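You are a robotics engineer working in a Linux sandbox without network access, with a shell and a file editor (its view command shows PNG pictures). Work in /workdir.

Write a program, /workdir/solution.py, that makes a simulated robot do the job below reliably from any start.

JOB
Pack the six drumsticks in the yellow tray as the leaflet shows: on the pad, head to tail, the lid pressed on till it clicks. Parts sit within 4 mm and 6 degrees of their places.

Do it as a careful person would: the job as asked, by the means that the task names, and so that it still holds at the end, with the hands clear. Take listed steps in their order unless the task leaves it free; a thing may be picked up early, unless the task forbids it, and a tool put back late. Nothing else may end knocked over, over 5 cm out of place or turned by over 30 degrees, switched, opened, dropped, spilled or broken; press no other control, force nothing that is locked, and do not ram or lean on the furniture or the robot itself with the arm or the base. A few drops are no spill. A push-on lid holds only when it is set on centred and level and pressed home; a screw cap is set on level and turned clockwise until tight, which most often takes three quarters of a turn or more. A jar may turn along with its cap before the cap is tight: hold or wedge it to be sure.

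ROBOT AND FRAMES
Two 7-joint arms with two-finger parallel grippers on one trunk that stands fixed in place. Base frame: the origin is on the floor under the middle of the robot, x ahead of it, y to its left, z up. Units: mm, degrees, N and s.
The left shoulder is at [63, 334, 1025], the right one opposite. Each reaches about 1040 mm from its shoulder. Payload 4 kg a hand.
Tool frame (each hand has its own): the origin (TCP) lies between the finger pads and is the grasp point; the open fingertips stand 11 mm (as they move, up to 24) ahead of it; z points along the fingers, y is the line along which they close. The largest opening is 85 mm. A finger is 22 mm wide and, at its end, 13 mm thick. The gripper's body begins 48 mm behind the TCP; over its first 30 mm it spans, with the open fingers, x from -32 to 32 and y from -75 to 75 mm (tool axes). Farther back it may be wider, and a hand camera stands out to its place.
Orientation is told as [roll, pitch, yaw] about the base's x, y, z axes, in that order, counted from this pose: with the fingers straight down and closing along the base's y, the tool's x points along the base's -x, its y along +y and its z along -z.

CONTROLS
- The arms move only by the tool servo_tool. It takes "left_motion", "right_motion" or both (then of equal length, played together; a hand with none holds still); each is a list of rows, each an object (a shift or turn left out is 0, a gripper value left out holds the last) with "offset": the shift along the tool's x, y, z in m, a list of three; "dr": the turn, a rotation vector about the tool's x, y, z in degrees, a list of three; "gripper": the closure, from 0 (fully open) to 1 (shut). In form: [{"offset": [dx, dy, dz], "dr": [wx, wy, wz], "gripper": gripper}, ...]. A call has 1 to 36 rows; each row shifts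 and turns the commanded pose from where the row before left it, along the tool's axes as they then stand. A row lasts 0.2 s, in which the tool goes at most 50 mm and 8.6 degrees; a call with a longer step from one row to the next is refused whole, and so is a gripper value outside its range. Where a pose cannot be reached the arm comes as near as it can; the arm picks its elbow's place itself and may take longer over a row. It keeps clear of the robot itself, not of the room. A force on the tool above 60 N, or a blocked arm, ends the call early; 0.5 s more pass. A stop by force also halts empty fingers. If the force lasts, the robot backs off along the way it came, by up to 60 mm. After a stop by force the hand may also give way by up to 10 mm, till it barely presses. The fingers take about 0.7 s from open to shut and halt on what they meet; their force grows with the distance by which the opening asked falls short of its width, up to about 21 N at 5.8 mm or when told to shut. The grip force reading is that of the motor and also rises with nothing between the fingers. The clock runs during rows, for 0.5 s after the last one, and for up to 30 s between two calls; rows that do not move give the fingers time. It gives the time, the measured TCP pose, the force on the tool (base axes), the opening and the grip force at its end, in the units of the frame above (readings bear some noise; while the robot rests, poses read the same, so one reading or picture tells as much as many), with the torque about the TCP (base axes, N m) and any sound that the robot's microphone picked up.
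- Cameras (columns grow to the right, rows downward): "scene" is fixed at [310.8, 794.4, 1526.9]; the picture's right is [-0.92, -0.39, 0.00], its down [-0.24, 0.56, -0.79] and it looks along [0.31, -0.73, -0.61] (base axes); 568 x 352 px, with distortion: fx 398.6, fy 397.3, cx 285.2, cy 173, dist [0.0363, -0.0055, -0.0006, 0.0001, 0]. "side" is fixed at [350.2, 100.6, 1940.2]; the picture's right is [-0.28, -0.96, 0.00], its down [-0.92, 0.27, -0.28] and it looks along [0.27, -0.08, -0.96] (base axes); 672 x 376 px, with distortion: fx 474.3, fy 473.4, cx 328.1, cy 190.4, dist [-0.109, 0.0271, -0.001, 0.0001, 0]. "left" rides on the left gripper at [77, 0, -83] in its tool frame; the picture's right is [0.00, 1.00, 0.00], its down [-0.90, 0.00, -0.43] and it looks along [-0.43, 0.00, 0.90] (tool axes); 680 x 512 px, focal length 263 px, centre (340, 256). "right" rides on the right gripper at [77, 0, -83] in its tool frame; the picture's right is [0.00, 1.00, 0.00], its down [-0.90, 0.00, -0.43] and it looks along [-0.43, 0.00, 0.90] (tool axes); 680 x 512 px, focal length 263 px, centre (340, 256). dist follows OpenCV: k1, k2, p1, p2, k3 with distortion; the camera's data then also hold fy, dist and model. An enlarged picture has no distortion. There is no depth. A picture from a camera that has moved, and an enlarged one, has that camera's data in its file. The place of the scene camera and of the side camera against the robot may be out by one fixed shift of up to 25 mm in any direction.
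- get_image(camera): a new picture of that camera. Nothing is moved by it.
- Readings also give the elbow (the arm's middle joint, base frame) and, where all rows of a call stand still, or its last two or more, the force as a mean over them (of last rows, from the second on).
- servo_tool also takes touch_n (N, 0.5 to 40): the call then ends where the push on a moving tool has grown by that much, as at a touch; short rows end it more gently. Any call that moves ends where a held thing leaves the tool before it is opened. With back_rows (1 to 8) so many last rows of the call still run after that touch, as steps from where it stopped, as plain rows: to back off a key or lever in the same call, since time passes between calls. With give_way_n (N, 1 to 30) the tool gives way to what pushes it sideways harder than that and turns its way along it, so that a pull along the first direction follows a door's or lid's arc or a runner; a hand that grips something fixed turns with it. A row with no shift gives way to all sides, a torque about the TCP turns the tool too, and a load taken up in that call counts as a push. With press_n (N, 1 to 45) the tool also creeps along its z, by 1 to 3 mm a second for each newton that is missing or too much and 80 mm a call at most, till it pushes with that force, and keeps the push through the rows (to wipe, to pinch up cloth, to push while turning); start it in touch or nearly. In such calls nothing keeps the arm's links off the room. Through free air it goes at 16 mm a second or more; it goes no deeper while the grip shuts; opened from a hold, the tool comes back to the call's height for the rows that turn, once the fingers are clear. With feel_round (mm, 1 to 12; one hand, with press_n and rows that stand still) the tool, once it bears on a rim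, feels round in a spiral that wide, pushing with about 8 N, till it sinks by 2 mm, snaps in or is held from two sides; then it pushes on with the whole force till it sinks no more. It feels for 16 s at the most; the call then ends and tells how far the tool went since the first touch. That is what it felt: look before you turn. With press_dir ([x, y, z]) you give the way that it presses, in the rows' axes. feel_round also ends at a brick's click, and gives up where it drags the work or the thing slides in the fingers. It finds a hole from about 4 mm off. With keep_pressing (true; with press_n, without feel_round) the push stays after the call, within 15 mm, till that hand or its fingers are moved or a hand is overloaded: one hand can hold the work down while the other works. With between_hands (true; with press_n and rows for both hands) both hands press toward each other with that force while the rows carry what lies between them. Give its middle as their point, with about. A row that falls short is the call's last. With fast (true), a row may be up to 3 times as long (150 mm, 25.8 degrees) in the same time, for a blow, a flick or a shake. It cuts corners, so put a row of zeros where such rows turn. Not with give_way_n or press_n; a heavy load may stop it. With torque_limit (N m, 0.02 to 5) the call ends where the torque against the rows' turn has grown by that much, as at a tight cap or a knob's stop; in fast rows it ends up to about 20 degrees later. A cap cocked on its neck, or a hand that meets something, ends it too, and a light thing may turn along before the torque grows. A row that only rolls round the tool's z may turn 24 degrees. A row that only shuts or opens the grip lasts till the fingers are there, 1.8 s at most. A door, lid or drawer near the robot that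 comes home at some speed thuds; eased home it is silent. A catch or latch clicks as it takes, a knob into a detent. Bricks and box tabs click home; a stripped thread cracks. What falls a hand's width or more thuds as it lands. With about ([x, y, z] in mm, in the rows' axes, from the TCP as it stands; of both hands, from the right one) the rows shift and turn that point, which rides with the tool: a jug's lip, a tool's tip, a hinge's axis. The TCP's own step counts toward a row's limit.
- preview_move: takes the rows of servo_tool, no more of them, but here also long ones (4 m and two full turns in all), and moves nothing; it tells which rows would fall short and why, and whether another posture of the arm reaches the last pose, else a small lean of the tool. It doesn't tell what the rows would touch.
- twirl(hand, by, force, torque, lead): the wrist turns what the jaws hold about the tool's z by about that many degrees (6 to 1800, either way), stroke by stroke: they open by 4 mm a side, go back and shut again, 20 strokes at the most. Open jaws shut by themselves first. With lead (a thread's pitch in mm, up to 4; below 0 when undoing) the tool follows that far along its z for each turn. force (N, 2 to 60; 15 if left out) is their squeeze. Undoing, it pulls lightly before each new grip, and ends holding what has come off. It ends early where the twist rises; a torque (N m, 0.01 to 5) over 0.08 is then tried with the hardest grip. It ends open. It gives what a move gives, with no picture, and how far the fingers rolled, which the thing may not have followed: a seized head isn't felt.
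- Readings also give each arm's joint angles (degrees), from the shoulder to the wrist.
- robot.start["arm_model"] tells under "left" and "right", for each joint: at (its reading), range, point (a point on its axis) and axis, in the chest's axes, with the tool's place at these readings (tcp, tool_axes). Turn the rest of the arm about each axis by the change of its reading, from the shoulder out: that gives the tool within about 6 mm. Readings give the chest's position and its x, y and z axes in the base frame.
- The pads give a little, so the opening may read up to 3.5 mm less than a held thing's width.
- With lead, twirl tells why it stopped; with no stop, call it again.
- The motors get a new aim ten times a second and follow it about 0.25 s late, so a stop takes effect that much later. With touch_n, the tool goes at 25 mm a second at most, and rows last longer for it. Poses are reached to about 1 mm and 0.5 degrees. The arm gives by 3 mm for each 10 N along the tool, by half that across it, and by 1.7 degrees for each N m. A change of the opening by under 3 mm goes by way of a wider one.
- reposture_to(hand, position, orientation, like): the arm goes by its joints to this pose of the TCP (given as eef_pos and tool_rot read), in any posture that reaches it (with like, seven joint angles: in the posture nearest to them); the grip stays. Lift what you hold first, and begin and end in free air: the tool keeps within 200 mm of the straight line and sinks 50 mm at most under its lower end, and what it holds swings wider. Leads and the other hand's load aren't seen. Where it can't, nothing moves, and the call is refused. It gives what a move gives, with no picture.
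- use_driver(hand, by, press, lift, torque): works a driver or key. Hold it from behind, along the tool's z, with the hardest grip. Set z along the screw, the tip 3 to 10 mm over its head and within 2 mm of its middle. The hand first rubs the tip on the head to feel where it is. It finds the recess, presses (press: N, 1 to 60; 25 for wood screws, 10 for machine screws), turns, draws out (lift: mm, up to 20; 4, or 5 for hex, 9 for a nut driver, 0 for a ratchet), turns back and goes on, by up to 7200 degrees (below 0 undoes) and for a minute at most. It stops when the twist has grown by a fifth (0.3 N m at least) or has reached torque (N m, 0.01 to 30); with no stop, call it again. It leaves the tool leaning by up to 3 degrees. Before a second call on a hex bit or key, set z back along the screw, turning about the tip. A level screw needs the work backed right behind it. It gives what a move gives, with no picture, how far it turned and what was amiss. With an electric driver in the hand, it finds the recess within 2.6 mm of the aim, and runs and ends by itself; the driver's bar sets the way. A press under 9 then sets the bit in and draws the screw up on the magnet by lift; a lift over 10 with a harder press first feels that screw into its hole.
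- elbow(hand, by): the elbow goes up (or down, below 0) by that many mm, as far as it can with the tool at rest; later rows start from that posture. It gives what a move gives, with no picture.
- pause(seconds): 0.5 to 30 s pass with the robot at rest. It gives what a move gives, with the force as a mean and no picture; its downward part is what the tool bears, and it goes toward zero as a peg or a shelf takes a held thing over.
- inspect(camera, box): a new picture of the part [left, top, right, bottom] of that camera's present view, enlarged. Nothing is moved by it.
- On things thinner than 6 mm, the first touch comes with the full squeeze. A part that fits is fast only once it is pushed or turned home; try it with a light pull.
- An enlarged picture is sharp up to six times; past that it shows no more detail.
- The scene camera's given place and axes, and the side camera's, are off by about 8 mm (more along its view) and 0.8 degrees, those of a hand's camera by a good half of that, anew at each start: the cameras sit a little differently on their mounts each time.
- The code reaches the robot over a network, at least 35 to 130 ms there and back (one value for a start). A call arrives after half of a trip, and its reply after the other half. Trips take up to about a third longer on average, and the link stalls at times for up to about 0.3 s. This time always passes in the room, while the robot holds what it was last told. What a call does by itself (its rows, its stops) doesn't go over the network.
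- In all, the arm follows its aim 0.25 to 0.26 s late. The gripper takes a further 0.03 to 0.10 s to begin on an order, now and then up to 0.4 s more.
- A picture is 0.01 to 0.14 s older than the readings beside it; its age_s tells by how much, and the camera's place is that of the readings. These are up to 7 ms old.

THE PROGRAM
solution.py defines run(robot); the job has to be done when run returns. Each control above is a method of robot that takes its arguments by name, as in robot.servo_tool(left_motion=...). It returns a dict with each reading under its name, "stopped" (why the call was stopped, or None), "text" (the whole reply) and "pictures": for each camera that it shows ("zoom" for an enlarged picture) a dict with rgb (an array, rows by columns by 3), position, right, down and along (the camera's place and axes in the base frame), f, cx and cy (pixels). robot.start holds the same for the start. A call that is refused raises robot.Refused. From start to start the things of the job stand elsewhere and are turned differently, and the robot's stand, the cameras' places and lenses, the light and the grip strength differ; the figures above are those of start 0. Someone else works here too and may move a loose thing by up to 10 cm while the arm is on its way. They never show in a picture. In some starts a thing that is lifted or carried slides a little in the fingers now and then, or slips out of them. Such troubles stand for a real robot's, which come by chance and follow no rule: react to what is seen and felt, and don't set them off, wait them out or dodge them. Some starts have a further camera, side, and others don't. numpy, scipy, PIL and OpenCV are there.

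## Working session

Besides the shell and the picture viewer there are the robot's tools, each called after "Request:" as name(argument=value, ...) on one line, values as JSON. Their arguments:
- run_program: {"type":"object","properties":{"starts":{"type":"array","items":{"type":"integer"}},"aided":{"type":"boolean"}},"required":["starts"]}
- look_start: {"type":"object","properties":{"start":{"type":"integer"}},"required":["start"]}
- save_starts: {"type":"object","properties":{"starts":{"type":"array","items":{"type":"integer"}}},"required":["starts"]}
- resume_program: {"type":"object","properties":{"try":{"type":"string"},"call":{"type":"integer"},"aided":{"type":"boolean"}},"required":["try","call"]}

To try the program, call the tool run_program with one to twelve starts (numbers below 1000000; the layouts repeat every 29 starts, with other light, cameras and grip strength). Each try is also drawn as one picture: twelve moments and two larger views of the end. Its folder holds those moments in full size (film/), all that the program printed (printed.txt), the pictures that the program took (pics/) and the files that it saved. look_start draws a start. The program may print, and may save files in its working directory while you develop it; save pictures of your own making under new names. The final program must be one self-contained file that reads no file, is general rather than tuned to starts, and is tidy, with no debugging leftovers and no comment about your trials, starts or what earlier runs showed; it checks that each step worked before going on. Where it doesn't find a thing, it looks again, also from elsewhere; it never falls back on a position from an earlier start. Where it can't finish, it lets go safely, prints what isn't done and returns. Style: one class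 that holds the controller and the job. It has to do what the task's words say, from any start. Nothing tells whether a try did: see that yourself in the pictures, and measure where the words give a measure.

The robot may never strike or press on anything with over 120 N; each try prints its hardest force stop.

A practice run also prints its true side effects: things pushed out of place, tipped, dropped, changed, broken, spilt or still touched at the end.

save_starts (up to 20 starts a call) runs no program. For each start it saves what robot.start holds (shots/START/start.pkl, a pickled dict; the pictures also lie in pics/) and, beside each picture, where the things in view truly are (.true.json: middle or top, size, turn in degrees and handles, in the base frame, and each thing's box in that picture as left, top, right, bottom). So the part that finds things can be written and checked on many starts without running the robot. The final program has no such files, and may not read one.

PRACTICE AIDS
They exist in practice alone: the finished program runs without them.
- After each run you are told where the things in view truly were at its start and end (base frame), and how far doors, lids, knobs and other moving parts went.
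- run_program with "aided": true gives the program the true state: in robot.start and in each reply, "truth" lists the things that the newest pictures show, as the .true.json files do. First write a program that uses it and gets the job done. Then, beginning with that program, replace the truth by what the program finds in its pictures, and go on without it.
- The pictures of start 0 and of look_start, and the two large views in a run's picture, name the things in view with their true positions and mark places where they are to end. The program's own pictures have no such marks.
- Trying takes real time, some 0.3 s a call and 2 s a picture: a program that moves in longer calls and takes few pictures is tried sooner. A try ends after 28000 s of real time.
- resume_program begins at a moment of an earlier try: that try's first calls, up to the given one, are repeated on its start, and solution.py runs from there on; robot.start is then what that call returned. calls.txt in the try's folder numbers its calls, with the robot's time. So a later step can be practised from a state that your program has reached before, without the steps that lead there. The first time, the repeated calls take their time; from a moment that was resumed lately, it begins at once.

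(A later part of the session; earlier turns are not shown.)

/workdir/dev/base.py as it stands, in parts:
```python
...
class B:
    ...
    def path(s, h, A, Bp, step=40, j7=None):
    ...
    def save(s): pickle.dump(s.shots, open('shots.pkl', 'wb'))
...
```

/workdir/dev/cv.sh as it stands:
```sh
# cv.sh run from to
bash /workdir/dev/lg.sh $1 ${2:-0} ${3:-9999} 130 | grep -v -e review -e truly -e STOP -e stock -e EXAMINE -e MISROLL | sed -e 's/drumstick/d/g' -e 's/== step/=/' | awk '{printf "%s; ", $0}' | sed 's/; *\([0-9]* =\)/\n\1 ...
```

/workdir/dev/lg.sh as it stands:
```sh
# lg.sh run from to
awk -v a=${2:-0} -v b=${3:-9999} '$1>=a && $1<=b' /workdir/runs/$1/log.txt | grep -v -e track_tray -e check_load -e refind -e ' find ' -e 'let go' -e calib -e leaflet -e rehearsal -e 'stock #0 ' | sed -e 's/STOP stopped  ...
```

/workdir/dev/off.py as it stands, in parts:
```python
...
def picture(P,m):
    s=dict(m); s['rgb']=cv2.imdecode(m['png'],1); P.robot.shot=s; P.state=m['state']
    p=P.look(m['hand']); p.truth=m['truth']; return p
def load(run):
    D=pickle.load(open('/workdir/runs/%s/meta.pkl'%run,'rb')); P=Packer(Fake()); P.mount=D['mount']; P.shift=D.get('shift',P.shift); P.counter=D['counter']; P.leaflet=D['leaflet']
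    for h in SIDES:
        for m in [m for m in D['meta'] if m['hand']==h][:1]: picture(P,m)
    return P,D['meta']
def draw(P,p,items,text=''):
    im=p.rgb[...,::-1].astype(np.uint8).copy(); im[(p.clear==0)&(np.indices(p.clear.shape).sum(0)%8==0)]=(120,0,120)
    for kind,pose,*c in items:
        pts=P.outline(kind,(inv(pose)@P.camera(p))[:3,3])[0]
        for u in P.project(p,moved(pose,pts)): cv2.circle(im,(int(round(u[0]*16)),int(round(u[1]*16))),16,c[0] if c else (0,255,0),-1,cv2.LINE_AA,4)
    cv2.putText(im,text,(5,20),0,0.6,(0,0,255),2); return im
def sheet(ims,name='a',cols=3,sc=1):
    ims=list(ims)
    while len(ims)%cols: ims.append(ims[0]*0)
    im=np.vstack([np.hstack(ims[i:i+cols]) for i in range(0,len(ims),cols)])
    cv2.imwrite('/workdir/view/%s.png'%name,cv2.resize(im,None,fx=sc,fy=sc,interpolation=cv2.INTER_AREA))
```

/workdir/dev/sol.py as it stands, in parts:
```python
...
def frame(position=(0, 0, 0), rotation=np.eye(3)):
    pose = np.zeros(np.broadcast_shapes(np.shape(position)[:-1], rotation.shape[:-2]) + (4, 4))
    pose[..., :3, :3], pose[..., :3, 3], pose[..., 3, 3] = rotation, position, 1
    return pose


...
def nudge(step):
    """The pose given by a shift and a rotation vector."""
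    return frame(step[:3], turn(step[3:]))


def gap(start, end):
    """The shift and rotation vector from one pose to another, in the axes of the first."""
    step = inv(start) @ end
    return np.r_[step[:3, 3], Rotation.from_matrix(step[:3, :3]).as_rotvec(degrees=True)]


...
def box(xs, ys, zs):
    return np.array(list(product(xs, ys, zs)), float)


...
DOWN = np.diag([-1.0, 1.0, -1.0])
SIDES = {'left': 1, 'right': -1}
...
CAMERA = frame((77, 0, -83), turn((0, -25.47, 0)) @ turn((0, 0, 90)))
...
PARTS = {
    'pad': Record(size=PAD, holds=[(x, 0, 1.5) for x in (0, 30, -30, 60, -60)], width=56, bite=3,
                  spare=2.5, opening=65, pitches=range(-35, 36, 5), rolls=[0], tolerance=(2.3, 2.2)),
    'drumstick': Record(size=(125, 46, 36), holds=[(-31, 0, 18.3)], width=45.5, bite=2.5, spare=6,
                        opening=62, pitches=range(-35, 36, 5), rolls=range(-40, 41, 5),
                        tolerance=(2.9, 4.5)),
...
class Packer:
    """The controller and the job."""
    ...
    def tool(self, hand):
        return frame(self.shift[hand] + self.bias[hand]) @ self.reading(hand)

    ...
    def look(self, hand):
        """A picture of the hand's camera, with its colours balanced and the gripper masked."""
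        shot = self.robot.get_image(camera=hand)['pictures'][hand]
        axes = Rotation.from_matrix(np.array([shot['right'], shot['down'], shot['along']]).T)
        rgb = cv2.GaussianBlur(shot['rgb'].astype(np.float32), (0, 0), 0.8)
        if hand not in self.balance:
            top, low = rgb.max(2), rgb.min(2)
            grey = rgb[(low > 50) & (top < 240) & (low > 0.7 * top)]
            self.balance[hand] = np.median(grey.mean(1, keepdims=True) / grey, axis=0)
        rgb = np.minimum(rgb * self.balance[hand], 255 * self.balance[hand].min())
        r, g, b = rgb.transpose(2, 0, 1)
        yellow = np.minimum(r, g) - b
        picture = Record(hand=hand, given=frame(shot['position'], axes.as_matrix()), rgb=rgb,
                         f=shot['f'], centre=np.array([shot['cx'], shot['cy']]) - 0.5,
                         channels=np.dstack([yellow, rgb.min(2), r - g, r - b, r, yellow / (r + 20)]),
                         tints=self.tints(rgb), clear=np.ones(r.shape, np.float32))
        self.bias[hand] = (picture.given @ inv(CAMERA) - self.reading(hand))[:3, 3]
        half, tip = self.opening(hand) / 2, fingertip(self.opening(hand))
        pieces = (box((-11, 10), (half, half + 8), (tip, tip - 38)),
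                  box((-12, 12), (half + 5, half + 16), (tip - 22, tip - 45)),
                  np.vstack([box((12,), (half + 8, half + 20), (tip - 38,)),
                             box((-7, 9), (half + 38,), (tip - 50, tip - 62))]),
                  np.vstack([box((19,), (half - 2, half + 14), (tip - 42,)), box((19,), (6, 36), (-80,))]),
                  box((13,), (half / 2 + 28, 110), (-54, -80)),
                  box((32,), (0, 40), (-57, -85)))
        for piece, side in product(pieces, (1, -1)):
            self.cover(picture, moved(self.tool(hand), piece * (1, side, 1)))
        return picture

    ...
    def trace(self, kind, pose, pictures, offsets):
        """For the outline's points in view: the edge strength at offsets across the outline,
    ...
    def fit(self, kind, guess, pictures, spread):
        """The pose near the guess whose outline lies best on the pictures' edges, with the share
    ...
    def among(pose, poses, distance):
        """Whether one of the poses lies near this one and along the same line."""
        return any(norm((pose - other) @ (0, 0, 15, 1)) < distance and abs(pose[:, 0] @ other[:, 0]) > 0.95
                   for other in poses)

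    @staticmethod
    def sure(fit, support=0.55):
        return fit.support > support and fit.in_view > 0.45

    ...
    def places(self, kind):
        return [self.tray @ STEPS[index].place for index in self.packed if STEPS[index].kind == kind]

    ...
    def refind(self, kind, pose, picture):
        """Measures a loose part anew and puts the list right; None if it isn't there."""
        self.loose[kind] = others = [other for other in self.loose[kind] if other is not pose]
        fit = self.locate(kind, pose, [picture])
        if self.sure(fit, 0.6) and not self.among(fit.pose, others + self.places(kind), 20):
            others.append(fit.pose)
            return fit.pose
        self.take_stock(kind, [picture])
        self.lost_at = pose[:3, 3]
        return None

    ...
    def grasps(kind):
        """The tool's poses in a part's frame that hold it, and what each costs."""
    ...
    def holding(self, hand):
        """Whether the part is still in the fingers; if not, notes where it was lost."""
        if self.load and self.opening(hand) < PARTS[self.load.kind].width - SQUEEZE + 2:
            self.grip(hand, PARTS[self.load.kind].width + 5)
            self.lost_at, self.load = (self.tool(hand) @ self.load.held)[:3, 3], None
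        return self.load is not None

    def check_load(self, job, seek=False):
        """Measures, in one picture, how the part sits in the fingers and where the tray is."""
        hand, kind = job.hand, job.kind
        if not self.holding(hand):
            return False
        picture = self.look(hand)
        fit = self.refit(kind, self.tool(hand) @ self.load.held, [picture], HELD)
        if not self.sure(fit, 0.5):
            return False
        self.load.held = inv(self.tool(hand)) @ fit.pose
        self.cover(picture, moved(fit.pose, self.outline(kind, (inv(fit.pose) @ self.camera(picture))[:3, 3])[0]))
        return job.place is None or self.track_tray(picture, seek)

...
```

```bash
cd /workdir && cat dev/wrap.py && bash dev/cv.sh 024_start1007 0 9999 260
```

```text
# ===== development wrapper =====
import pickle, time
np.set_printoptions(suppress=True, precision=1, linewidth=200)
INJECT = 0
FOOL = 0
MAXINJ = {'pad': 0, 'drumstick': 3, 'lid': 3}; RATE = {'pad': 1, 'drumstick': 1, 'lid': 3}
def tpose(t):
    if t['tilt'] == 31 and 'drum' in t['name']: return frame(t['centre'], turn((0, 0, t['yaw'])) @ turn((31, 0, 0))) @ frame((0, 0, -18))
    return flat(t['centre'][0], t['centre'][1], t['centre'][2] - t['size'][2] / 2, t['yaw'])
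NAMES = {'tray': 'yellow meat tray', 'pad': 'white soaker pad', 'lid': 'clear pack lid', 'drumstick': 'chicken drumstick'}
class Spy:
    def __init__(s, r): s._r = r; s.last = None
    def __getattr__(s, n): return getattr(s._r, n)
    def get_image(s, **k): s.last = s._r.get_image(**k); return s.last
class Dev(Packer):
    def __init__(self, robot):
        super().__init__(Spy(robot)); self.meta = []; self.t0 = time.time(); self.injected = dict.fromkeys(PARTS, 0); self.final = []; self.dice = np.random.default_rng(int(robot.start['pictures']['left']['rgb'].sum()))
    def log(self, *a): print('%5.0f' % self.state['time'], *a, flush=True)
    def look(self, hand):
        p = super().look(hand); o = self.robot.last; s = o['pictures'][hand]
        p.n = len(self.meta); p.truth = o.get('truth')
        m = {k: v for k, v in s.items() if k != 'rgb'}
        m.update(png=cv2.imencode('.jpg', s['rgb'], [cv2.IMWRITE_JPEG_QUALITY, 97, cv2.IMWRITE_JPEG_SAMPLING_FACTOR, cv2.IMWRITE_JPEG_SAMPLING_FACTOR_444])[1], hand=hand, truth=p.truth, mount=self.mount[hand], tray=self.tray, counter=self.counter,
                 state={k: v for k, v in self.state.items() if k.startswith(hand) or k == 'time'}, caller=__import__('sys')._getframe(1).f_code.co_name,
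                 load=None if self.load is None else dict(vars(self.load)))
        self.meta.append(m); return p
    def dump(self): pickle.dump(dict(meta=self.meta, shift=self.shift, mount=self.mount, leaflet=self.leaflet, counter=self.counter), open('meta.pkl', 'wb'))
    def travel(self, hand, goal):
        ok = super().travel(hand, goal)
        if not ok: self.log('TRAVEL failed', hand, goal[:3, 3], gap(self.tool(hand), goal), self.state[hand + '_joint angles'], (self.state['stopped'] or '')[:90])
        return ok
    def call(self, control, **k):
        o = super().call(control, **k)
        if control == 'reposture_to': self.log('reposture', k['hand'], o[k['hand'] + '_joint angles'])
        if o.get('heard'): self.log('HEARD', o['heard'])
        return o
    def calibrate(self, hand):
        ok = super().calibrate(hand); self.log('calib', hand, ok, gap(np.eye(4), self.mount[hand]).round(2).tolist(), self.tray[:3, 3], round(heading(self.tray[:, 0]), 1)); return ok
    def find_leaflet(self, pictures):
        ok = super().find_leaflet(pictures); L = self.leaflet
        if not ok: self.log('no leaflet')
        else:
            n, p = L[:3, 2], L[:3, 3]
            self.log('leaflet foot x %.1f slope %.3f dy %.3f' % (p[0] - (n[2] * (840 - p[2])) / n[0], -n[2] / n[0], -n[1] / n[0]))
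        return ok
    def take_stock(self, kind, pictures, *a, **k):
        super().take_stock(kind, pictures, *a, **k)
        self.log('  stock #%d' % pictures[0].n, kind, len(self.loose[kind]), 'of', len(self.open_steps(kind)), *[p[:3, 3].round() for p in self.loose[kind]])
    def true(self, kind, pose):
        c = [(tpose(t), t['tilt']) for t in (self.robot.last.get('truth') or []) if t['name'] == NAMES[kind]]
        if kind != 'drumstick': c += [(T @ flat(0, 0, 0, 180), t) for T, t in c]
        if not c: return None
        T, self.tilt = min(c, key=lambda T: norm(gap(T[0], pose))); return T
    def terr(self, kind, pose):
        T = self.true(kind, pose); return '' if T is None else 'true-err %s tilt %d' % (gap(T, pose), self.tilt)
    def choose(self, index):
        j = super().choose(index)
        if j is None: self.log('== step', index, 'NO JOB')
        else:
            y, l = yaw_and_lean(j.grasp); self.log('== step', index, j.kind, j.hand, 'at', j.pose[:3, 3].round(), 'slopes', np.round([slopes(j.pose)[0], self.twist(j.pose)]), 'flip %d lean %s cost %.0f' % (round(y), l.round(), j.cost), 'SLIDE %s %s' % (j.sliding, j.target[:3, 3].round()) if j.sliding else 'ASIDE %s' % j.target[:3, 3].round() if j.place is None else '')
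        return j
    def rehearse(self, job):
        ok = super().rehearse(job)
        if not ok: self.log('  rehearsal failed', job.hand, '%.0f' % job.cost)
        return ok
    def refit(self, kind, guess, pictures, spread, others=()):
        f = super().refit(kind, guess, pictures, spread, others); fr = __import__('sys')._getframe(1); c = fr.f_code.co_name
        if c == 'locate': c = fr.f_back.f_code.co_name
        if c == 'review': self.seen.append('(%.2f %s)' % (f.support, ' '.join('%.1f' % v for v in gap(guess, f.pose)[[0, 1, 2, 3, 5]])))
        elif c != 'take_stock' and (c != 'find' or f.support > 0.6): self.log('    #%d %s %s sup %.2f view %.2f moved %s %s' % (pictures[-1].n, c, kind, f.support, f.in_view, gap(guess, f.pose), self.terr(kind, f.pose)))
        return f
    def review(self, hand):
        self.seen = []; ok = super().review(hand); self.log('  review #%d' % (len(self.meta) - 1), sorted(self.packed), *self.seen[-max(self.begun - 1, 1):])
        T = self.true('tray', self.tray)
        if T is not None:
            self.final = ['(%s%s)' % (' '.join('%.1f' % v for v in gap(T @ s.place, self.true(s.kind, T @ s.place))[[0, 1, 2, 5]]), ' TILT %d' % self.tilt if self.tilt > 2 else '') for s in STEPS[:min(self.begun, 7)] if self.true(s.kind, T @ s.place) is not None]
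            self.log('  truly', *self.final)
        return ok
    def examine(self, hand, pose):
        self.sups = []; self.spying = True; super().examine(hand, pose); self.spying = False; out = pose
        if self.sups:
            self.true('drumstick', out); o = sorted(self.sups, key=lambda x: -x[0])
            self.log('  EXAMINE #%d' % (len(self.meta) - 1), 'was %d' % self.twist(pose), 'true', getattr(self, 'tilt', '?'), 'views', self.nviews, *['%d:%.0f' % (a, 100 * v) for v, a in o[:4]])
        return out
    spying = False
    def fit(self, kind, guess, pictures, spread):
        f = super().fit(kind, guess, pictures, spread)
        if self.spying and spread is ROLLED: self.sups.append((f.support, round(self.twist(guess)))); self.nviews = len(pictures)
        return f
    def seek(self, hand, kind, point): self.log('SEEK', kind, point.round()); super().seek(hand, kind, point)
    def pick(self, job):
        ok = super().pick(job); self.log('  pick', ok, 'w', self.opening(job.hand), self.state[job.hand + '_grip_force']); return ok
    def let_go(self, hand):
        self.log('  let go', gap(self.tray, self.tool(hand) @ self.load.held)[:3], 'J', self.state[hand + '_joint angles']); return super().let_go(hand)
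    def deliver(self, job):
        ok = super().deliver(job)
        if not ok: self.log('  PLACE failed')
        return ok
    def lower(self, job):
        ok = super().lower(job)
        if not ok: self.log('  LOWER failed')
        return ok
    def carry_out(self, job, index):
        if self.dice.random() < FOOL and job.place is not None and not job.sliding:
            a = self.dice.uniform(0, 6.28); r = self.dice.uniform(20, 70); d = np.array([np.cos(a), np.sin(a), 0]) * r
            real = self.tray; self.tray = frame(d) @ real @ flat(0, 0, 0, self.dice.uniform(-15, 15)); self.log('  FOOLED tray', gap(real, self.tray))
        super().carry_out(job, index)
    def survey(self, kind): self.log('SURVEY'); super().survey(kind)
    def follow(self, hand, poses, **k):
        if self.load and not k and self.injected[self.load.kind] < MAXINJ[self.load.kind] and __import__('sys')._getframe(1).f_code.co_name == 'travel' and self.dice.random() < INJECT * RATE[self.load.kind]:
            self.injected[self.load.kind] += 1; n = min(max(2, int(len(poses) * self.dice.random() ** 0.5) + 2), len(poses), 36)
            rows = self.rows(self.tool(hand), poses)[:n]; rows[max(n - 2, 0)]['gripper'] = 0.15
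            self.call('servo_tool', **{hand + '_motion': rows}); self.log('  INJECTED slip', self.load.kind, n, 'of', len(poses), self.tool(hand)[:3, 3].round())
            self.grip(hand, PARTS[self.load.kind].width - SQUEEZE); self.state['stopped'] = 'injected'; return False
        ok = super().follow(hand, poses, **k)
        if not ok: self.log('  STOP', self.state['stopped'][:75], self.tool(hand)[:3, 3] - poses[-1][:3, 3], self.state[hand + '_ft_force'])
        return ok
def run(robot):
    import io, contextlib, traceback
    d = Dev(robot); buf = io.StringIO()
    try:
        with contextlib.redirect_stdout(buf): d.run()
    except Exception: buf.write(traceback.format_exc())
    d.dump(); open('log.txt', 'w').write(buf.getvalue())
    L = buf.getvalue().split('\n')
    n = lambda k: sum(k in l for l in L)
    print(' '.join('%s %d' % (k, n(k)) for k in ('== step', 'left the tool', 'INJECTED', 'FOOLED', 'SLIDE', 'ASIDE', 'SEEK', 'SURVEY', 'pick False', 'failed', 'EXAMINE') if n(k)), '|', L[-2][:80], "real %.0f" % (time.time() - d.t0))
 88 = 0 pad left at [558 306 858] slopes [ 0 -1] flip 0 lean [0 0] cost 2 ;  116 pick True w 56.1 32.2
143 = 1 d right at [ 578 -432 846] slopes [-0 -0] flip 0 lean [-0 -0] cost 80 ;  158 pick True w 45.2 31.7
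176 = 2 d right at [ 708 -348 845] slopes [-0 0] flip 180 lean [ 0 -0] cost 55 ;  190 pick True w 45.6 31.6
209 = 3 d right at [ 599 -546 842] slopes [-1 0] flip 0 lean [-0 0] cost 51 ;  225 pick True w 44.8 31.3
242 = 4 d right at [ 576 -257 845] slopes [-0 0] flip 180 lean [0 0] cost 43 ;  258 pick True w 45.6 31.6
273 = 5 d right at [ 574 -345 845] slopes [-0 0] flip 180 lean [-0 -0] cost 39 ;  287 pick True w 29.5 0;  288 PLACE failed;  288 SEEK d [ 573 -347 903]
304 = 5 d right at [ 572 -346 845] slopes [0 0] flip 180 lean [-0 -0] cost 39 ;  318 pick True w 45.5 31.7
340 = 6 d right at [ 710 -259 845] slopes [0 0] flip 0 lean [ 5 15] cost 35 ;  355 pick True w 44.6 32.3;  362 PLACE failed
381 = 6 d right at [ 711 -259 844] slopes [-0 -0] flip 0 lean [ 5 15] cost 35 ;  393 pick True w 44.5 31.7;  400 PLACE failed
419 = 6 d right at [ 712 -259 844] slopes [-0 0] flip 0 lean [ 5 15] cost 35 ;  433 pick True w 44.9 31.8;  440 PLACE failed
459 = 6 d right at [ 712 -259 844] slopes [-0 0] flip 0 lean [ 5 15] cost 35 ;  472 pick True w 44.9 31.7;  479 PLACE failed
498 = 6 d right at [ 711 -259 845] slopes [-1 0] flip 0 lean [ 5 15] cost 35 ;  513 pick True w 44.5 32.1;  520 PLACE failed
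541 = 6 d right at [ 711 -257 844] slopes [-0 0] flip 0 lean [ 5 15] cost 35 ;  556 pick True w 44.5 32.2;  564 PLACE failed
583 = 6 d right at [ 711 -257 844] slopes [-0 0] flip 0 lean [ 5 15] cost 35 ;  596 pick True w 44.6 31.6;  604 PLACE failed
624 = 6 d right at [ 710 -255 844] slopes [-0 0] flip 0 lean [ 5 15] cost 35 ;  639 pick True w 43.1 31.9;  646 PLACE failed
665 = 6 d right at [ 710 -254 844] slopes [-1 0] flip 0 lean [ 5 15] cost 35 ;  678 pick True w 44.8 31.7;  685 PLACE failed
705 = 6 d right at [ 711 -253 844] slopes [-0 0] flip 0 lean [ 5 15] cost 35 ;  716 pick True w 44.8 32.2;  723 PLACE failed
743 = 6 d right at [ 711 -251 845] slopes [-0 0] flip 0 lean [ 5 15] cost 35 ;  757 pick True w 45 31.8;  764 PLACE failed
782 = 6 d right at [ 713 -250 844] slopes [-0 0] flip 0 lean [ 5 15] cost 35 ;  796 pick True w 45 31.6;  803 PLACE failed
824 = 6 d right at [ 711 -249 844] slopes [-1 0] flip 0 lean [ 5 15] cost 35 ;  840 pick True w 44.6 32;  847 PLACE failed
866 = 6 d right at [ 710 -250 844] slopes [-0 0] flip 0 lean [ 5 15] cost 35 ;  877 pick True w 44.4 31.2;  886 PLACE failed
905 = 6 d right at [ 710 -249 844] slopes [-0 0] flip 0 lean [ 5 15] cost 35 ;  919 pick True w 44.8 31.5;  926 PLACE failed
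945 = 6 d right at [ 709 -245 845] slopes [-1 0] flip 0 lean [10 5] cost 33 ;  960 pick True w 44.2 31.6
991 = 7 lid left at [694 316 845] slopes [-0 2] flip 180 lean [-2 -5] cost 11 ;  1006 pick True w 45.8 31.3;  1024 HEARD snap; 
```

```bash
cd /workdir && ls runs/024_start1010 && cat dev/lg.sh && cat runs/024_start1010/printed.txt | head -20
```

```text
calls.txt
film
film.png
log.txt
meta.pkl
pics
printed.txt
solution.py
# lg.sh run from to
awk -v a=${2:-0} -v b=${3:-9999} '$1>=a && $1<=b' /workdir/runs/$1/log.txt | grep -v -e track_tray -e check_load -e refind -e ' find ' -e 'let go' -e calib -e leaflet -e rehearsal -e 'stock #0 ' | sed -e 's/STOP stopped in row [0-9]* ([a-z]* hand): /STOP /' -e 's/the force on the tool changed by as much as *w*/touch/' -e 's/\.0\b//g' -e 's/  */ /g' -e 's/\. / /g' -e 's/\.\]/]/g' -e 's/TRAVEL failed\(.\{24\}\).*/TRAVEL failed\1/' | cut -c1-${4:-130}
== step 9 SEEK 1 failed 1 EXAMINE 1 | Six drumsticks are packed on the pad and the lid has clicked. real 501
```

```bash
cd /workdir && awk '$1>=338 && $1<=425' runs/024_start1007/log.txt | cut -c1-200; echo ...; awk '$1>=940 && $1<=995' runs/024_start1007/log.txt | cut -c1-200
```

```text
  340     #62 track_tray tray sup 0.98 view 1.00 moved [-0.2 -0.2  0.1  0.  -0.   0.1] 
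  340   review #62 [0, 1, 2, 3, 4, 5] (0.81 1.1 -0.1 1.2 0.1 0.3) (0.83 -1.6 1.7 0.8 -0.0 -0.0) (0.84 -0.6 -0.5 1.0 -0.0 0.1) (0.82 -0.4 -0.0 0.7 -0.0 0.1) (0.87 -1.2 0.0 0.7 0.0 -0.0)
  340 == step 6 drumstick right at [ 710. -259.  845.] slopes [0. 0.] flip 0 lean [ 5. 15.] cost 35 
  346     #63 refind drumstick sup 0.92 view 0.93 moved [ 0.3 -0.4 -0.3  0.   0.2  0.2] 
  352     #64 refind drumstick sup 0.85 view 0.54 moved [-0.4  0.   0.  -0.  -0.1  0.1] 
  355   pick True w 44.6 32.3
  360     #65 check_load drumstick sup 0.71 view 0.41 moved [0.1 0.1 0.4 0.  0.  0.1] 
  361     #66 check_load drumstick sup 0.73 view 0.41 moved [0.1 0.1 0.4 0.  0.1 0.1] 
  362     #67 check_load drumstick sup 0.69 view 0.42 moved [0.2 0.  0.4 0.  0.1 0.1] 
  362   PLACE failed
  367     #68 check_load drumstick sup 0.96 view 0.42 moved [ 0.3 -0.1 -0.1  0.   0.2  0.1] 
  373   STOP stopped in row 9 (right hand): the force on the tool changed by as much as  [1.6 0.3 8.3] [0.0, -0.4, 0.4]
  373   let go [  11.4 -236.     5.3] J [2.0, 49.7, -14.8, 64.0, 21.5, 53.9, -14.5]
  376     #69 refind drumstick sup 0.92 view 0.86 moved [ 0.6 -0.6 -0.3  0.   0.1 -0.2] 
  381   EXAMINE #72 was 0 true ? views 3 0:92 -180:89 -147:84 31:84
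  381 == step 6 drumstick right at [ 711. -259.  844.] slopes [-0. -0.] flip 0 lean [ 5. 15.] cost 35 
  385     #73 refind drumstick sup 0.92 view 0.87 moved [ 0.6 -0.1 -0.1  0.   0.1  0.1] 
  390     #74 refind drumstick sup 0.84 view 0.54 moved [-0.6 -0.3  0.3  0.  -0.   0.2] 
  393   pick True w 44.5 31.7
  398     #75 check_load drumstick sup 0.73 view 0.41 moved [-0.1 -0.   0.4  0.  -0.1  0.1] 
  399     #76 check_load drumstick sup 0.67 view 0.41 moved [-0.1 -0.   0.4  0.  -0.   0.2] 
  400     #77 check_load drumstick sup 0.69 view 0.41 moved [-0.1 -0.1  0.3  0.  -0.1  0.2] 
  400   PLACE failed
  405     #78 check_load drumstick sup 0.96 view 0.40 moved [-0.  -0.4  0.2  0.  -0.   0. ] 
  410   STOP stopped in row 10 (right hand): the force on the tool changed by as much as [ 0.3 -0.8  8.3] [0.5, -0.1, 0.7]
  410   let go [  11.  -236.1    5.4] J [2.0, 49.9, -14.4, 63.5, 20.3, 54.1, -13.8]
  413     #79 refind drumstick sup 0.93 view 0.86 moved [ 0.6 -0.8 -0.3  0.   0.1 -0.1] 
  419   EXAMINE #82 was 0 true ? views 3 0:89 180:88 31:83 -147:81
  419 == step 6 drumstick right at [ 712. -259.  844.] slopes [-0.  0.] flip 0 lean [ 5. 15.] cost 35 
  423     #83 refind drumstick sup 0.93 view 0.86 moved [ 0.2 -0.2  0.   0.   0.   0. ] 
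...
  945   EXAMINE #212 was 0 true ? views 3 0:88 180:84 31:82 -31:80
  945 == step 6 drumstick right at [ 709. -245.  845.] slopes [-1.  0.] flip 0 lean [10.  5.] cost 33 
  949     #213 refind drumstick sup 0.89 view 1.00 moved [ 0.5 -0.4 -0.3  0.   0.3 -0. ] 
  957     #214 refind drumstick sup 0.81 view 0.62 moved [-0.   0.1  0.1  0.  -0.   0.3] 
  960   pick True w 44.2 31.6
  964     #215 check_load drumstick sup 0.79 view 0.48 moved [ 0.2 -1.3  0.2  0.2 -0.   0.7] 
  964     #215 track_tray tray sup 0.92 view 0.51 moved [-0.1 -0.  -0.  -0.  -0.   0. ] 
  969     #216 check_load drumstick sup 0.83 view 0.47 moved [-0.5 -0.1  0.9  0.  -0.2  0.2] 
  969     #216 track_tray tray sup 0.96 view 0.33 moved [-0.6  0.2 -0.   0.   0.  -0.1] 
  973     #217 check_load drumstick sup 0.87 view 0.47 moved [-0.2 -0.1  0.4  0.   0.1  0.2] 
  973     #217 track_tray tray sup 0.97 view 0.29 moved [ 0.1  0.2 -0.  -0.   0.  -0.1] 
  977     #218 check_load drumstick sup 0.87 view 0.47 moved [-0.2  0.   0.3  0.   0.2  0.1] 
  977     #218 track_tray tray sup 0.97 view 0.30 moved [-0.   0.2 -0.  -0.   0.  -0. ] 
  977   let go [91.7  0.9 20.7] J [19.1, 60.5, -27.1, 40.1, 21.3, 71.9, 72.1]
  982     #219 track_tray tray sup 0.98 view 0.94 moved [ 0.3 -0.1  0.1  0.  -0.   0. ] 
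  985     #220 track_tray tray sup 0.97 view 0.96 moved [ 0.4 -0.   0.1  0.  -0.   0. ] 
  985   review #220 [0, 1, 2, 3, 4, 5, 6] (0.79 1.1 -0.1 1.5 0.1 0.4) (0.82 -1.6 2.1 1.1 -0.0 0.2) (0.84 -0.7 0.3 0.8 -0.0 0.5) (0.77 -0.2 -0.2 1.1 -0.0 0.0) (0.84 -1.0 -0.5 1.0 0.0 -0.0) (0.85 0.6 -1
  991 == step 7 lid left at [694. 316. 845.] slopes [-0.  2.] flip 180 lean [-2. -5.] cost 11 
```

```bash
cd /workdir/dev && cat off.py | head -50 && cat > t40.py <<'E'
import sys; sys.path.insert(0,'.')
from sol import *
class R:
    class Refused(Exception): pass
    start=None
def inview(kind, grasp, opening):
    p=Packer(R); tool=frame((600,0,900))@grasp
    ang=Rotation.from_matrix(tool[:3,:3]@DOWN).as_euler('xyz',degrees=True)
    p.state={'left_tool_rot':ang,'left_eef_pos':tool[:3,3],'left_gripper_width':opening}
    cam=tool@CAMERA
    shot=dict(right=cam[:3,0],down=cam[:3,1],along=cam[:3,2],position=cam[:3,3],rgb=np.full((512,680,3),128,np.uint8),f=263,cx=340,cy=256)
    class RR(R):
        @staticmethod
        def get_image(camera): return {'pictures':{'left':shot}}
    p.robot=RR; pic=p.look('left')
    return p.trace(kind, frame((600,0,900)), [pic], np.arange(-4,5)*.25)[1]
for kind,part in PARTS.items():
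    G,C=Packer.grasps(kind)
    ch=[(h,f,pi,r) for h in part.holds for f,pi,r in box((0,180),part.pitches,part.rolls)]
    print(kind, 'pitches', list(part.pitches))
    for h in part.holds:
      for f in (0,180):
        for r in ([0,15,40] if kind=='drumstick' else [0]):
            idx=[i for i,c in enumerate(ch) if c[0]==h and c[1]==f and c[3]==r]
            print(h[0],f,r,' '.join('%2.0f/%2.0f'%(100*inview(kind,G[i],part.opening),100*inview(kind,G[i],part.width)) for i in idx))
E
python t40.py
```

```text
exec(open('/workdir/dev/sol.py').read()); exec(open('/workdir/dev/wrap.py').read())
class Fake:
    start={}
    def get_image(s,camera): return {'pictures':{camera:s.shot}}
def old_picture(P,s):
    h=s['hand']; P.robot.shot=s; e=Rotation.from_matrix(s['tool'][:3,:3]@DOWN).as_euler('xyz',degrees=True)
    P.state={h+'_eef_pos':s['tool'][:3,3],h+'_tool_rot':e,h+'_gripper_width':s.get('width',85)}
    p=P.look(h); p.truth=s.get('truth'); return p
def picture(P,m):
    s=dict(m); s['rgb']=cv2.imdecode(m['png'],1); P.robot.shot=s; P.state=m['state']
    p=P.look(m['hand']); p.truth=m['truth']; return p
def load(run):
    D=pickle.load(open('/workdir/runs/%s/meta.pkl'%run,'rb')); P=Packer(Fake()); P.mount=D['mount']; P.shift=D.get('shift',P.shift); P.counter=D['counter']; P.leaflet=D['leaflet']
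    for h in SIDES:
        for m in [m for m in D['meta'] if m['hand']==h][:1]: picture(P,m)
    return P,D['meta']
def draw(P,p,items,text=''):
    im=p.rgb[...,::-1].astype(np.uint8).copy(); im[(p.clear==0)&(np.indices(p.clear.shape).sum(0)%8==0)]=(120,0,120)
    for kind,pose,*c in items:
        pts=P.outline(kind,(inv(pose)@P.camera(p))[:3,3])[0]
        for u in P.project(p,moved(pose,pts)): cv2.circle(im,(int(round(u[0]*16)),int(round(u[1]*16))),16,c[0] if c else (0,255,0),-1,cv2.LINE_AA,4)
    cv2.putText(im,text,(5,20),0,0.6,(0,0,255),2); return im
def sheet(ims,name='a',cols=3,sc=1):
    ims=list(ims)
    while len(ims)%cols: ims.append(ims[0]*0)
    im=np.vstack([np.hstack(ims[i:i+cols]) for i in range(0,len(ims),cols)])
    cv2.imwrite('/workdir/view/%s.png'%name,cv2.resize(im,None,fx=sc,fy=sc,interpolation=cv2.INTER_AREA))
pad pitches [-35, -30, -25, -20, -15, -10, -5, 0, 5, 10, 15, 20, 25, 30, 35]
0 0 0 100/87 100/87 100/87 100/87 100/87 100/89 100/89 100/89 79/68 74/63 72/61 70/59 70/59 68/57 68/57
0 180 0 68/57 68/57 70/59 70/59 72/61 74/63 79/68 100/89 100/89 100/89 100/87 100/87 100/87 100/87 100/87
30 0 0 77/63 77/63 77/63 77/63 77/63 77/66 79/68 79/68 81/70 100/89 100/89 81/70 81/70 79/68 79/68
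30 180 0 57/46 57/46 59/48 59/48 61/50 63/52 68/57 72/61 79/68 100/89 100/87 100/87 100/87 100/87 100/87
-30 0 0 100/87 100/87 100/87 100/87 100/87 100/89 79/68 72/61 68/57 63/52 61/50 59/48 59/48 57/46 57/46
-30 180 0 79/68 79/68 81/70 81/70 100/89 100/89 81/70 79/68 79/68 77/66 77/63 77/63 77/63 77/63 77/63
60 0 0 66/52 66/52 66/52 66/52 66/52 66/54 68/57 68/57 70/59 72/61 77/66 79/68 100/89 100/89 100/89
60 180 0 46/34 46/34 48/37 48/37 50/39 52/41 57/46 61/50 68/57 79/68 100/87 100/87 100/87 100/87 100/87
-60 0 0 100/87 100/87 100/87 100/87 100/87 79/68 68/57 61/50 57/46 52/41 50/39 48/37 48/37 46/34 46/34
-60 180 0 100/89 100/89 100/89 79/68 77/66 72/61 70/59 68/57 68/57 66/54 66/52 66/52 66/52 66/52 66/52
drumstick pitches [-35, -30, -25, -20, -15, -10, -5, 0, 5, 10, 15, 20, 25, 30, 35]
-31 0 0 100/90 100/89 100/91 100/90 100/88 100/88 100/88 100/87 92/81 82/71 72/61 65/56 61/52 58/49 58/50
-31 0 15 100/90 100/90 100/91 100/90 100/89 100/89 100/88 100/88 92/80 84/74 71/61 64/55 61/52 60/50 59/50
-31 0 40 100/93 100/92 100/93 100/93 100/94 100/95 100/95 100/95 90/85 83/79 74/70 68/62 63/58 61/55 60/55
-31 180 0 100/91 100/91 100/91 100/91 100/91 100/88 100/88 100/84 100/84 100/86 100/86 100/86 100/86 100/84 100/85
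-31 180 15 100/90 100/90 100/91 100/91 100/91 100/90 100/89 100/88 100/86 100/85 100/87 100/88 100/88 100/87 100/86
-31 180 40 100/95 100/95 100/95 100/96 100/96 100/96 100/95 100/96 100/95 100/94 100/91 100/93 100/93 100/92 100/91
lid pitches [-20, -15, -10, -5, 0, 5, 10, 15, 20]
0 0 0 100/88 100/88 100/90 100/90 100/92 100/90 100/90 100/94 100/96
0 180 0 100/96 100/94 100/90 100/90 100/92 100/90 100/90 100/88 100/88
```

```bash
cd /workdir/dev && grep calib ../runs/024_start1007/log.txt && cat > t41.py <<'E'
exec(open('off.py').read())
P,M=load('024_start1007')
ims=[]
for n in (64,65,215,60):
    m=M[n]; p=picture(P,m)
    it=[('drumstick',P.tool(m['hand'])@m['load']['held'])] if m['load'] else []
    ims.append(draw(P,p,it,'%d %s'%(n,m['caller'])))
sheet(ims,cols=2,sc=0.9)
E
python t41.py
```

```text
   61 calib right True [1.59, 5.66, -7.13, 0.47, -0.04, 0.1] [624.8 -38.5 838.4] 19.3
   88 calib left True [0.49, -4.6, -2.55, 0.02, 0.2, 0.78] [625.4 -40.1 839.9] 19.3
```

View /workdir/view/a.png

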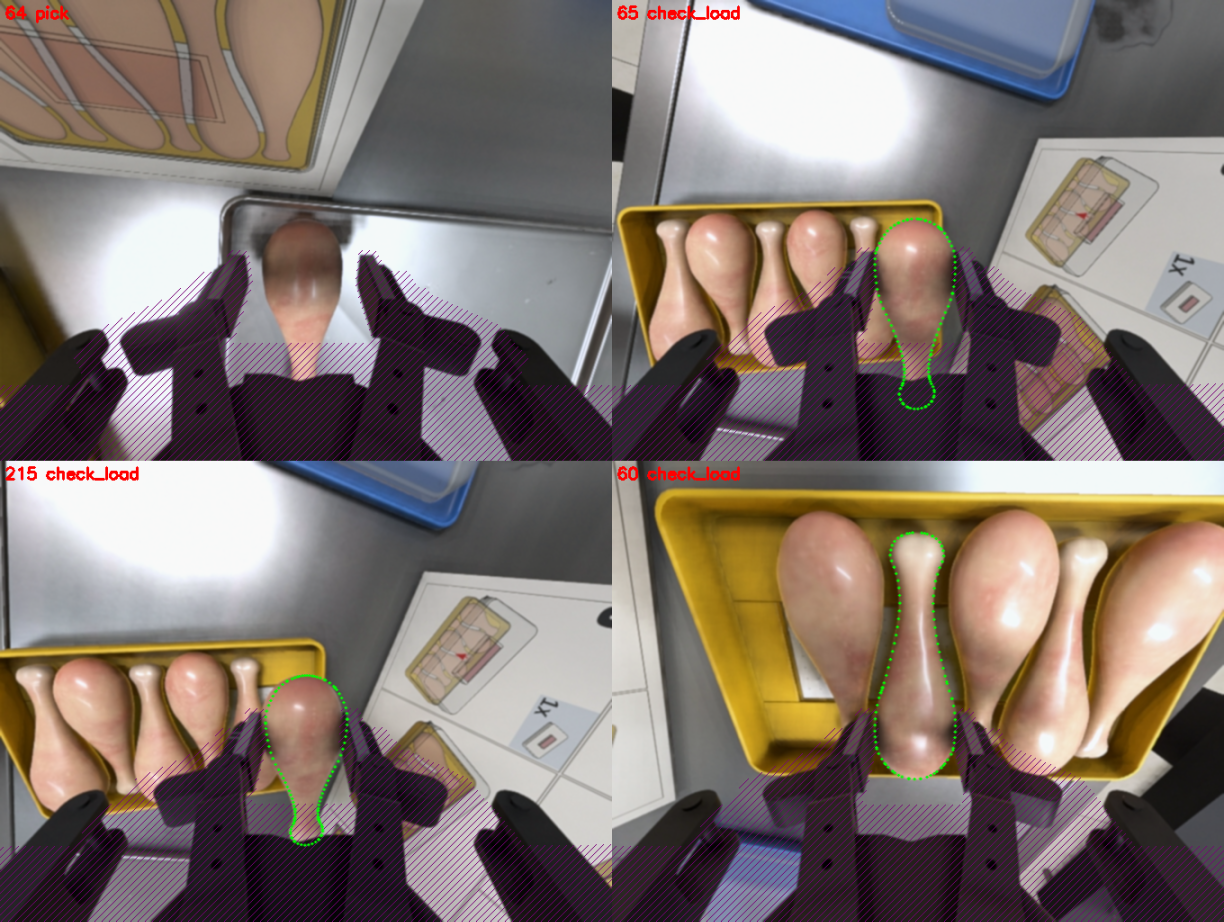

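```bash
cd /workdir/dev && cat > t42.py <<'E'
exec(open('off.py').read())
import glob,os
rows=[]
for r in sorted(glob.glob('../runs/02[1-4]_*/meta.pkl')):
    run=r.split('/')[2]
    D=pickle.load(open(r,'rb'))
    for h in SIDES:
        ms=[m for m in D['meta'] if m['hand']==h][:14]
        mx=np.max([cv2.imdecode(m['png'],1).max(2) for m in ms],axis=0).astype(float)
        col=mx[:,325:355].mean(1); dark=col<0.5*(col[300:340].mean()+col[490:505].mean())
        v=np.argmax(dark&(np.arange(512)>330))
        mo=D['mount'][h]; l=(inv(CAMERA@mo)@np.array([32,0,-57,1.]))
        g=gap(np.eye(4),mo)
        rows.append((v,256+263*l[1]/l[2],*g))
R=np.array(rows); np.save('edge.npy',R)
for r in R[np.argsort(R[:,1])][::3]: print(r.round(1))
def res(p):
    out=[]
    for r in R:
        l=inv(CAMERA@nudge(r[2:]))@np.array([p[0],0,p[1],1.]); out.append(256+263*l[1]/l[2]-r[0])
    return np.array(out)
s=least_squares(res,[32,-57],loss='soft_l1'); print(s.x,s.fun.std(),np.abs(s.fun).max())
E
python t42.py
```

```text
[415.  373.5  -2.1   3.8 -13.8  -0.3  -0.   -0.4]
[432.  402.7  -1.8  -1.4 -12.3  -0.1  -0.5   0.1]
[439.  409.4   0.3   2.9  -2.1  -0.3   0.   -0.4]
[442.  410.8  -0.9   3.1  -1.8  -0.1  -0.6   0.1]
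[452.  418.5   1.8   6.    5.1  -0.1  -0.2  -0.1]
[453.  423.9  -1.6   1.1  -1.1  -0.2   0.    0.1]
[460.  434.4   3.    2.3   2.1   0.4   0.5   0.2]
[455.  435.4   2.2  -3.5  -5.8   0.1  -0.1   0. ]
[466.  437.6  -1.1   1.    1.6   0.1  -0.5  -0.2]
[459.  439.7   6.3   1.6   3.1  -0.1   0.2  -0.3]
[465.  443.7  -3.   -2.9  -2.4  -0.1   0.   -0. ]
[471.  448.8  -1.4  -2.2  -0.3  -0.   -0.1   0. ]
[468.  449.5   5.9  -0.7   1.8   0.    0.4   0.1]
[474.  452.3  -0.3  -5.8  -5.    0.3   0.1  -0.1]
[472.  453.1   3.4   0.9   5.3  -0.4  -0.    0.1]
[483.  463.   -0.3  -3.3   1.2   0.    0.5   0.3]
[491.  470.3   0.3  -2.    4.3  -0.    0.1  -0.1]
[375.  545.4  -3.8  -3.5  12.8   0.1  -0.3   0.4]
[  4.  -46.4] 27.737717641492566 155.211797611105
```

```bash
cd /workdir/dev && cat > t43.py <<'E'
exec(open('off.py').read())
R=np.load('edge.npy'); R=R[(R[:,0]>400)&(R[:,1]<520)]
def res(p):
    out=[]
    for r in R:
        l=inv(CAMERA@nudge(r[2:]))@np.array([p[0],0,p[1],1.]); out.append(256+263*l[1]/l[2]-r[0])
    return np.array(out)
s=least_squares(res,[32,-57],loss='soft_l1'); print(len(R),s.x,s.fun.std(),s.fun.min(),s.fun.max())
for p in [(32,-57),(20,-52),(18,-50),(16,-49),(15,-48),(13,-46),(20,-54)]: r=res(p); print(p,r.mean().round(1),r.min().round(1),r.max().round(1))
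E
python t43.py
```

```text
50 [  7.9 -48.4] 13.523031546404921 -6.927561522696806 94.74055636226342
(32, -57) -22.2 -41.5 89.6
(20, -52) -12.1 -24.5 86.9
(18, -50) -16.8 -26.2 78.0
(16, -49) -16.2 -24.4 76.8
(15, -48) -18.3 -26.2 72.9
(13, -46) -22.2 -31.6 65.8
(20, -54) -0.9 -17.2 103.2
```

```bash
cd /workdir/dev && cat > t43.py <<'E'
exec(open('off.py').read())
R=np.load('edge.npy'); R=R[(R[:,0]>400)&(R[:,1]<520)]
def res(p):
    out=[]
    for r in R:
        l=inv(CAMERA@nudge(r[2:]))@np.array([p[0],0,p[1],1.]); out.append(256+263*l[1]/l[2]-r[0])
    return np.array(out)
print(np.sort(res((20,-52))).round())
R=R[res((20,-52))<15]
s=least_squares(res,[32,-57],loss='soft_l1'); print(len(R),s.x,s.fun.std(),s.fun.min(),s.fun.max())
for p in [(32,-57),(20,-52),(13,-48),(11,-47),(9,-46),(10,-48)]: r=res(p); print(p,r.mean().round(1),r.min().round(1),r.max().round(1))
E
python t43.py
```

```text
[-24. -19. -19. -18. -17. -17. -17. -17. -17. -16. -16. -16. -16. -16. -15. -15. -15. -15. -15. -15. -14. -14. -14. -14. -14. -14. -14. -14. -14. -14. -14. -14. -13. -13. -13. -12. -12. -12. -11.
 -11. -11. -11. -10. -10. -10.  -9.  -9.  -9.  -9.  87.]
49 [  9.1 -49. ] 2.7018157627483506 -7.555485909992058 7.296254936416801
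(32, -57) -24.5 -41.5 -14.6
(20, -52) -14.1 -24.5 -8.5
(13, -48) -14.8 -20.8 -8.1
(11, -47) -14.4 -21.1 -7.4
(9, -46) -13.9 -21.3 -6.5
(10, -48) -7.2 -13.2 -0.1
```

```bash
cd /workdir && python - <<'E'
s=open('dev/sol.py').read()
def rep(a,b):
    global s
    assert s.count(a)==1,(a,s.count(a)); s=s.replace(a,b)
rep("box((32,), (0, 40), (-57, -85)))","box((11,), (0, 50), (-47, -85)))")
rep("""    def sure(fit, support=0.55):
        return fit.support > support and fit.in_view > 0.45""","""    def sure(fit, support=0.55, in_view=0.45):
        return fit.support > support and fit.in_view > in_view""")
rep("""        if not self.sure(fit, 0.5):
            return False
        self.load.held""","""        if not self.sure(fit, 0.5, in_view=0.25):
            return False
        self.load.held""")
rep("if self.sure(fit, 0.6) and not self.among(fit.pose, others + self.places(kind), 20):","if self.sure(fit, 0.6, in_view=0.35) and not self.among(fit.pose, others + self.places(kind), 20):")
rep("""        if not self.holding(hand):
            return
        below =""","""        if not self.holding(hand):
            return
        self.misses.append(job.pose @ job.grasp)
        below =""")
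open('dev/sol.py','w').write(s)
E
for r in 1002 1005 1010 1003; do echo "--- $r"; bash dev/cv.sh 024_start$r 0 9999 240; done
```

```text
--- 1002
 105 = 0 pad left at [607 374 859] slopes [ 0 -2] flip 0 lean [-0 -0] cost 5 ;  118 pick True w 56.1 39
145 = 1 d right at [ 623 -246 846] slopes [-1 0] flip 0 lean [-0 5] cost 97 ;  160 pick True w 44.6 38.5
179 = 2 d right at [ 626 -158 846] slopes [-0 0] flip 180 lean [ 0 10] cost 64 ;  190 pick True w 44.3 38.4
213 = 3 d right at [ 760 -160 846] slopes [ 1 -0] flip 0 lean [-0 15] cost 42 ;  217 pick False w 61.4 0.1
233 = 3 d right at [ 699 -193 844] slopes [-0 0] flip 0 lean [ 5 20] cost 66 ;  246 pick True w 45.1 38.7;  251 PLACE failed
267 = 3 d right at [ 700 -193 844] slopes [0 0] flip 0 lean [ 5 20] cost 66 ;  279 pick True w 45.3 38.7;  284 PLACE failed
301 = 3 d right at [ 699 -192 844] slopes [-0 -0] flip 0 lean [ 5 20] cost 66 ;  313 pick True w 45 39.1;  318 PLACE failed
333 = 3 d right at [ 699 -192 844] slopes [-0 0] flip 0 lean [ 5 20] cost 67 ;  346 pick True w 44.8 38.4;  351 PLACE failed
368 = 3 d right at [ 699 -190 845] slopes [-0 0] flip 0 lean [-0 15] cost 51 ;  381 pick True w 44.7 38.4
398 = 4 d right at [ 759 -335 844] slopes [0 0] flip 180 lean [-0 0] cost 24 ;  412 pick True w 45.5 39.1
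426 = 5 d right at [ 758 -248 844] slopes [0 0] flip 180 lean [0 0] cost 19 ;  440 pick True w 45.6 39
455 = 6 d right at [ 760 -407 843] slopes [-1 31] flip 180 lean [-15 -5] cost 114 ASIDE [ 624 -246 846];  469 pick True w 43.5 38.7
485 = 6 d right at [ 625 -246 845] slopes [-0 0] flip 0 lean [-0 -5] cost 9 ;  502 pick True w 45.9 38.8
532 = 7 lid left at [743 374 845] slopes [-0 2] flip 0 lean [2 0] cost 10 ;  546 pick True w 46.2 38.9;  563 HEARD snap; 
--- 1005
 88 = 0 pad left at [556 325 859] slopes [ 1 -2] flip 180 lean [0 0] cost 2 ;  112 pick True w 55.9 27.7
134 = 1 d right at [ 708 -297 845] slopes [-0 -0] flip 180 lean [-0 0] cost 76 ;  147 pick True w 45.2 28.1
167 = 2 d right at [ 708 -384 845] slopes [-0 0] flip 180 lean [-0 0] cost 61 ;  182 pick True w 46 27.8
198 = 3 d right at [ 603 -516 842] slopes [-1 0] flip 180 lean [-5 -5] cost 56 ;  213 pick True w 30.1 0.3;  214 PLACE failed;  214 SEEK d [ 603 -515 899]
236 = 3 d right at [ 544 -226 845] slopes [-0 0] flip 0 lean [-5 -5] cost 56 ;  251 pick True w 30 0.1;  252 PLACE failed;  252 SEEK d [ 542 -226 905]
267 = 3 d right at [ 545 -219 845] slopes [-0 0] flip 0 lean [-5 -5] cost 56 ;  281 pick True w 44.9 28.2
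299 = 4 d right at [ 599 -516 840] slopes [-0 0] flip 180 lean [-0 -0] cost 41 ;  313 pick True w 45.7 27.6
332 = 5 d right at [ 709 -209 845] slopes [-0 0] flip 0 lean [-0 15] cost 37 ;  348 pick True w 45.2 27.9
385 = 5 d left at [655 32 852] slopes [-1 31] flip 0 lean [-25 -5] cost 168 ASIDE [ 543 -227 845];  390 pick False w 62.1 0.1
392 = 6 d left at [ 529 -110 840] slopes [-0 0] flip 0 lean [ 5 -5] cost 17 ;  407 pick True w 30 0;  408 PLACE failed;  408 SEEK d [ 529 -110 900];  456 SEEK d [631 31 840];  462 SURVEY
511 = 6 d left at [ 531 -109 841] slopes [-0 0] flip 0 lean [ 5 -5] cost 17 ;  524 pick True w 45.4 27.8
541 = 7 lid left at [693 326 845] slopes [-0 2] flip 180 lean [-2 0] cost 2 ;  558 pick True w 46.4 27.4;  573 HEARD snap; 
--- 1010
 80 = 0 pad left at [556 375 857] slopes [ 0 -0] flip 0 lean [0 0] cost 0 ;  104 pick True w 56 22.2
127 = 1 d right at [ 577 -332 845] slopes [0 0] flip 0 lean [-0 10] cost 69 ;  140 pick True w 45.3 23
153 = 2 d right at [ 709 -159 845] slopes [ 1 -0] flip 0 lean [ 0 10] cost 42 ;  167 pick True w 45.1 23.1
186 = 3 d left at [ 575 -158 845] slopes [0 0] flip 0 lean [-0 -5] cost 31 ;  203 pick True w 45.5 22.6
226 = 4 d right at [ 707 -247 845] slopes [-0 0] flip 180 lean [-0 0] cost 31 ;  241 pick True w 46 22.7
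258 = 5 d right at [ 608 -482 841] slopes [-0 0] flip 180 lean [0 0] cost 15 ;  273 pick True w 30 0.1;  274 PLACE failed;  274 SEEK d [ 608 -481 901]
288 = 5 d right at [ 573 -245 845] slopes [-0 0] flip 180 lean [ 0 -0] cost 15 ;  300 pick True w 45.6 22.5
316 = 6 d right at [ 599 -475 840] slopes [0 0] flip 0 lean [-0 -5] cost 10 ;  333 pick True w 45.9 23
361 = 7 lid left at [692 375 843] slopes [-0 1] flip 0 lean [-0 -0] cost 5 ;  374 pick True w 46 23.1;  391 HEARD snap; 
--- 1003
 86 = 0 pad left at [556 355 858] slopes [ 0 -0] flip 0 lean [0 0] cost 0 ;  110 pick False w 64.4 0
110 = 0 pad left at [555 355 857] slopes [-0 -0] flip 0 lean [-0 0] cost 30 ;  120 pick True w 55.9 23.7;  125 PLACE failed;  135 SEEK pad [557 355 862]
139 = 0 pad left at [560 356 858] slopes [-0 -0] flip 0 lean [-0 0] cost 30 ;  153 pick True w 56.1 23.8;  158 PLACE failed;  168 SEEK pad [560 357 863]
172 = 0 pad left at [558 356 857] slopes [-0 0] flip 0 lean [-0 0] cost 30 ;  186 pick False w 64.4 0
186 = 0 pad left at [558 356 857] slopes [-0 0] flip 0 lean [ 0 -0] cost 30 ;  198 pick True w 56.1 23.7
228 = 1 d right at [ 579 -382 846] slopes [-0 -0] flip 0 lean [0 0] cost 42 ;  241 pick True w 45.2 23.5
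256 = 2 d right at [ 606 -510 842] slopes [-1 -0] flip 0 lean [0 0] cost 19 ;  272 pick True w 45.7 23.9
287 = 3 d right at [ 577 -207 845] slopes [0 0] flip 180 lean [0 0] cost 20 ;  301 pick True w 45.8 24;  304 TRAVEL failed right [601.5 61.5 945.4;  305 PLACE failed;  305 SEEK d [578 -89 906]
324 = 3 d right at [709 -81 841] slopes [0 0] flip 0 lean [ 0 -0] cost 18 ;  341 pick True w 45.1 24
361 = 4 d right at [ 709 -297 845] slopes [0 0] flip 180 lean [ 0 -0] cost 12 ;  376 pick True w 30.5 0.1;  377 PLACE failed;  377 SEEK d [ 709 -297 904]
389 = 4 d right at [ 575 -296 844] slopes [-0 0] flip 180 lean [-0 -0] cost 12 ;  403 pick True w 45.5 23.6
422 = 5 d right at [ 568 -171 848] slopes [5 0] flip 180 lean [0 0] cost 10 ;  438 pick True w 45.2 23.9
453 = 6 d right at [ 706 -302 847] slopes [ -2 -31] flip 180 lean [15 -0] cost 100 ASIDE [ 606 -510 841];  466 pick True w 43.6 24
482 = 6 d right at [ 608 -511 841] slopes [ 0 -0] flip 0 lean [-0 -0] cost 0 ;  499 pick True w 45.5 24
530 = 7 lid left at [691 365 845] slopes [-0 1] flip 0 lean [-0 0] cost 5 ;  543 pick True w 45.9 23.5;  549 TRAVEL failed left [569.4 5 984.8] [4;  550 PLACE failed;  550 SEEK lid [577 66 928]
556 = 7 lid left at [584 82 873] slopes [1 8] flip 0 lean [-4 -0] cost 8 ASIDE [690 364 844];  571 pick True w 46.3 23.9
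585 = 7 lid left at [690 363 845] slopes [-1 -0] flip 0 lean [0 0] cost 0 ;  598 pick True w 46 23.4;  613 HEARD snap; 
```

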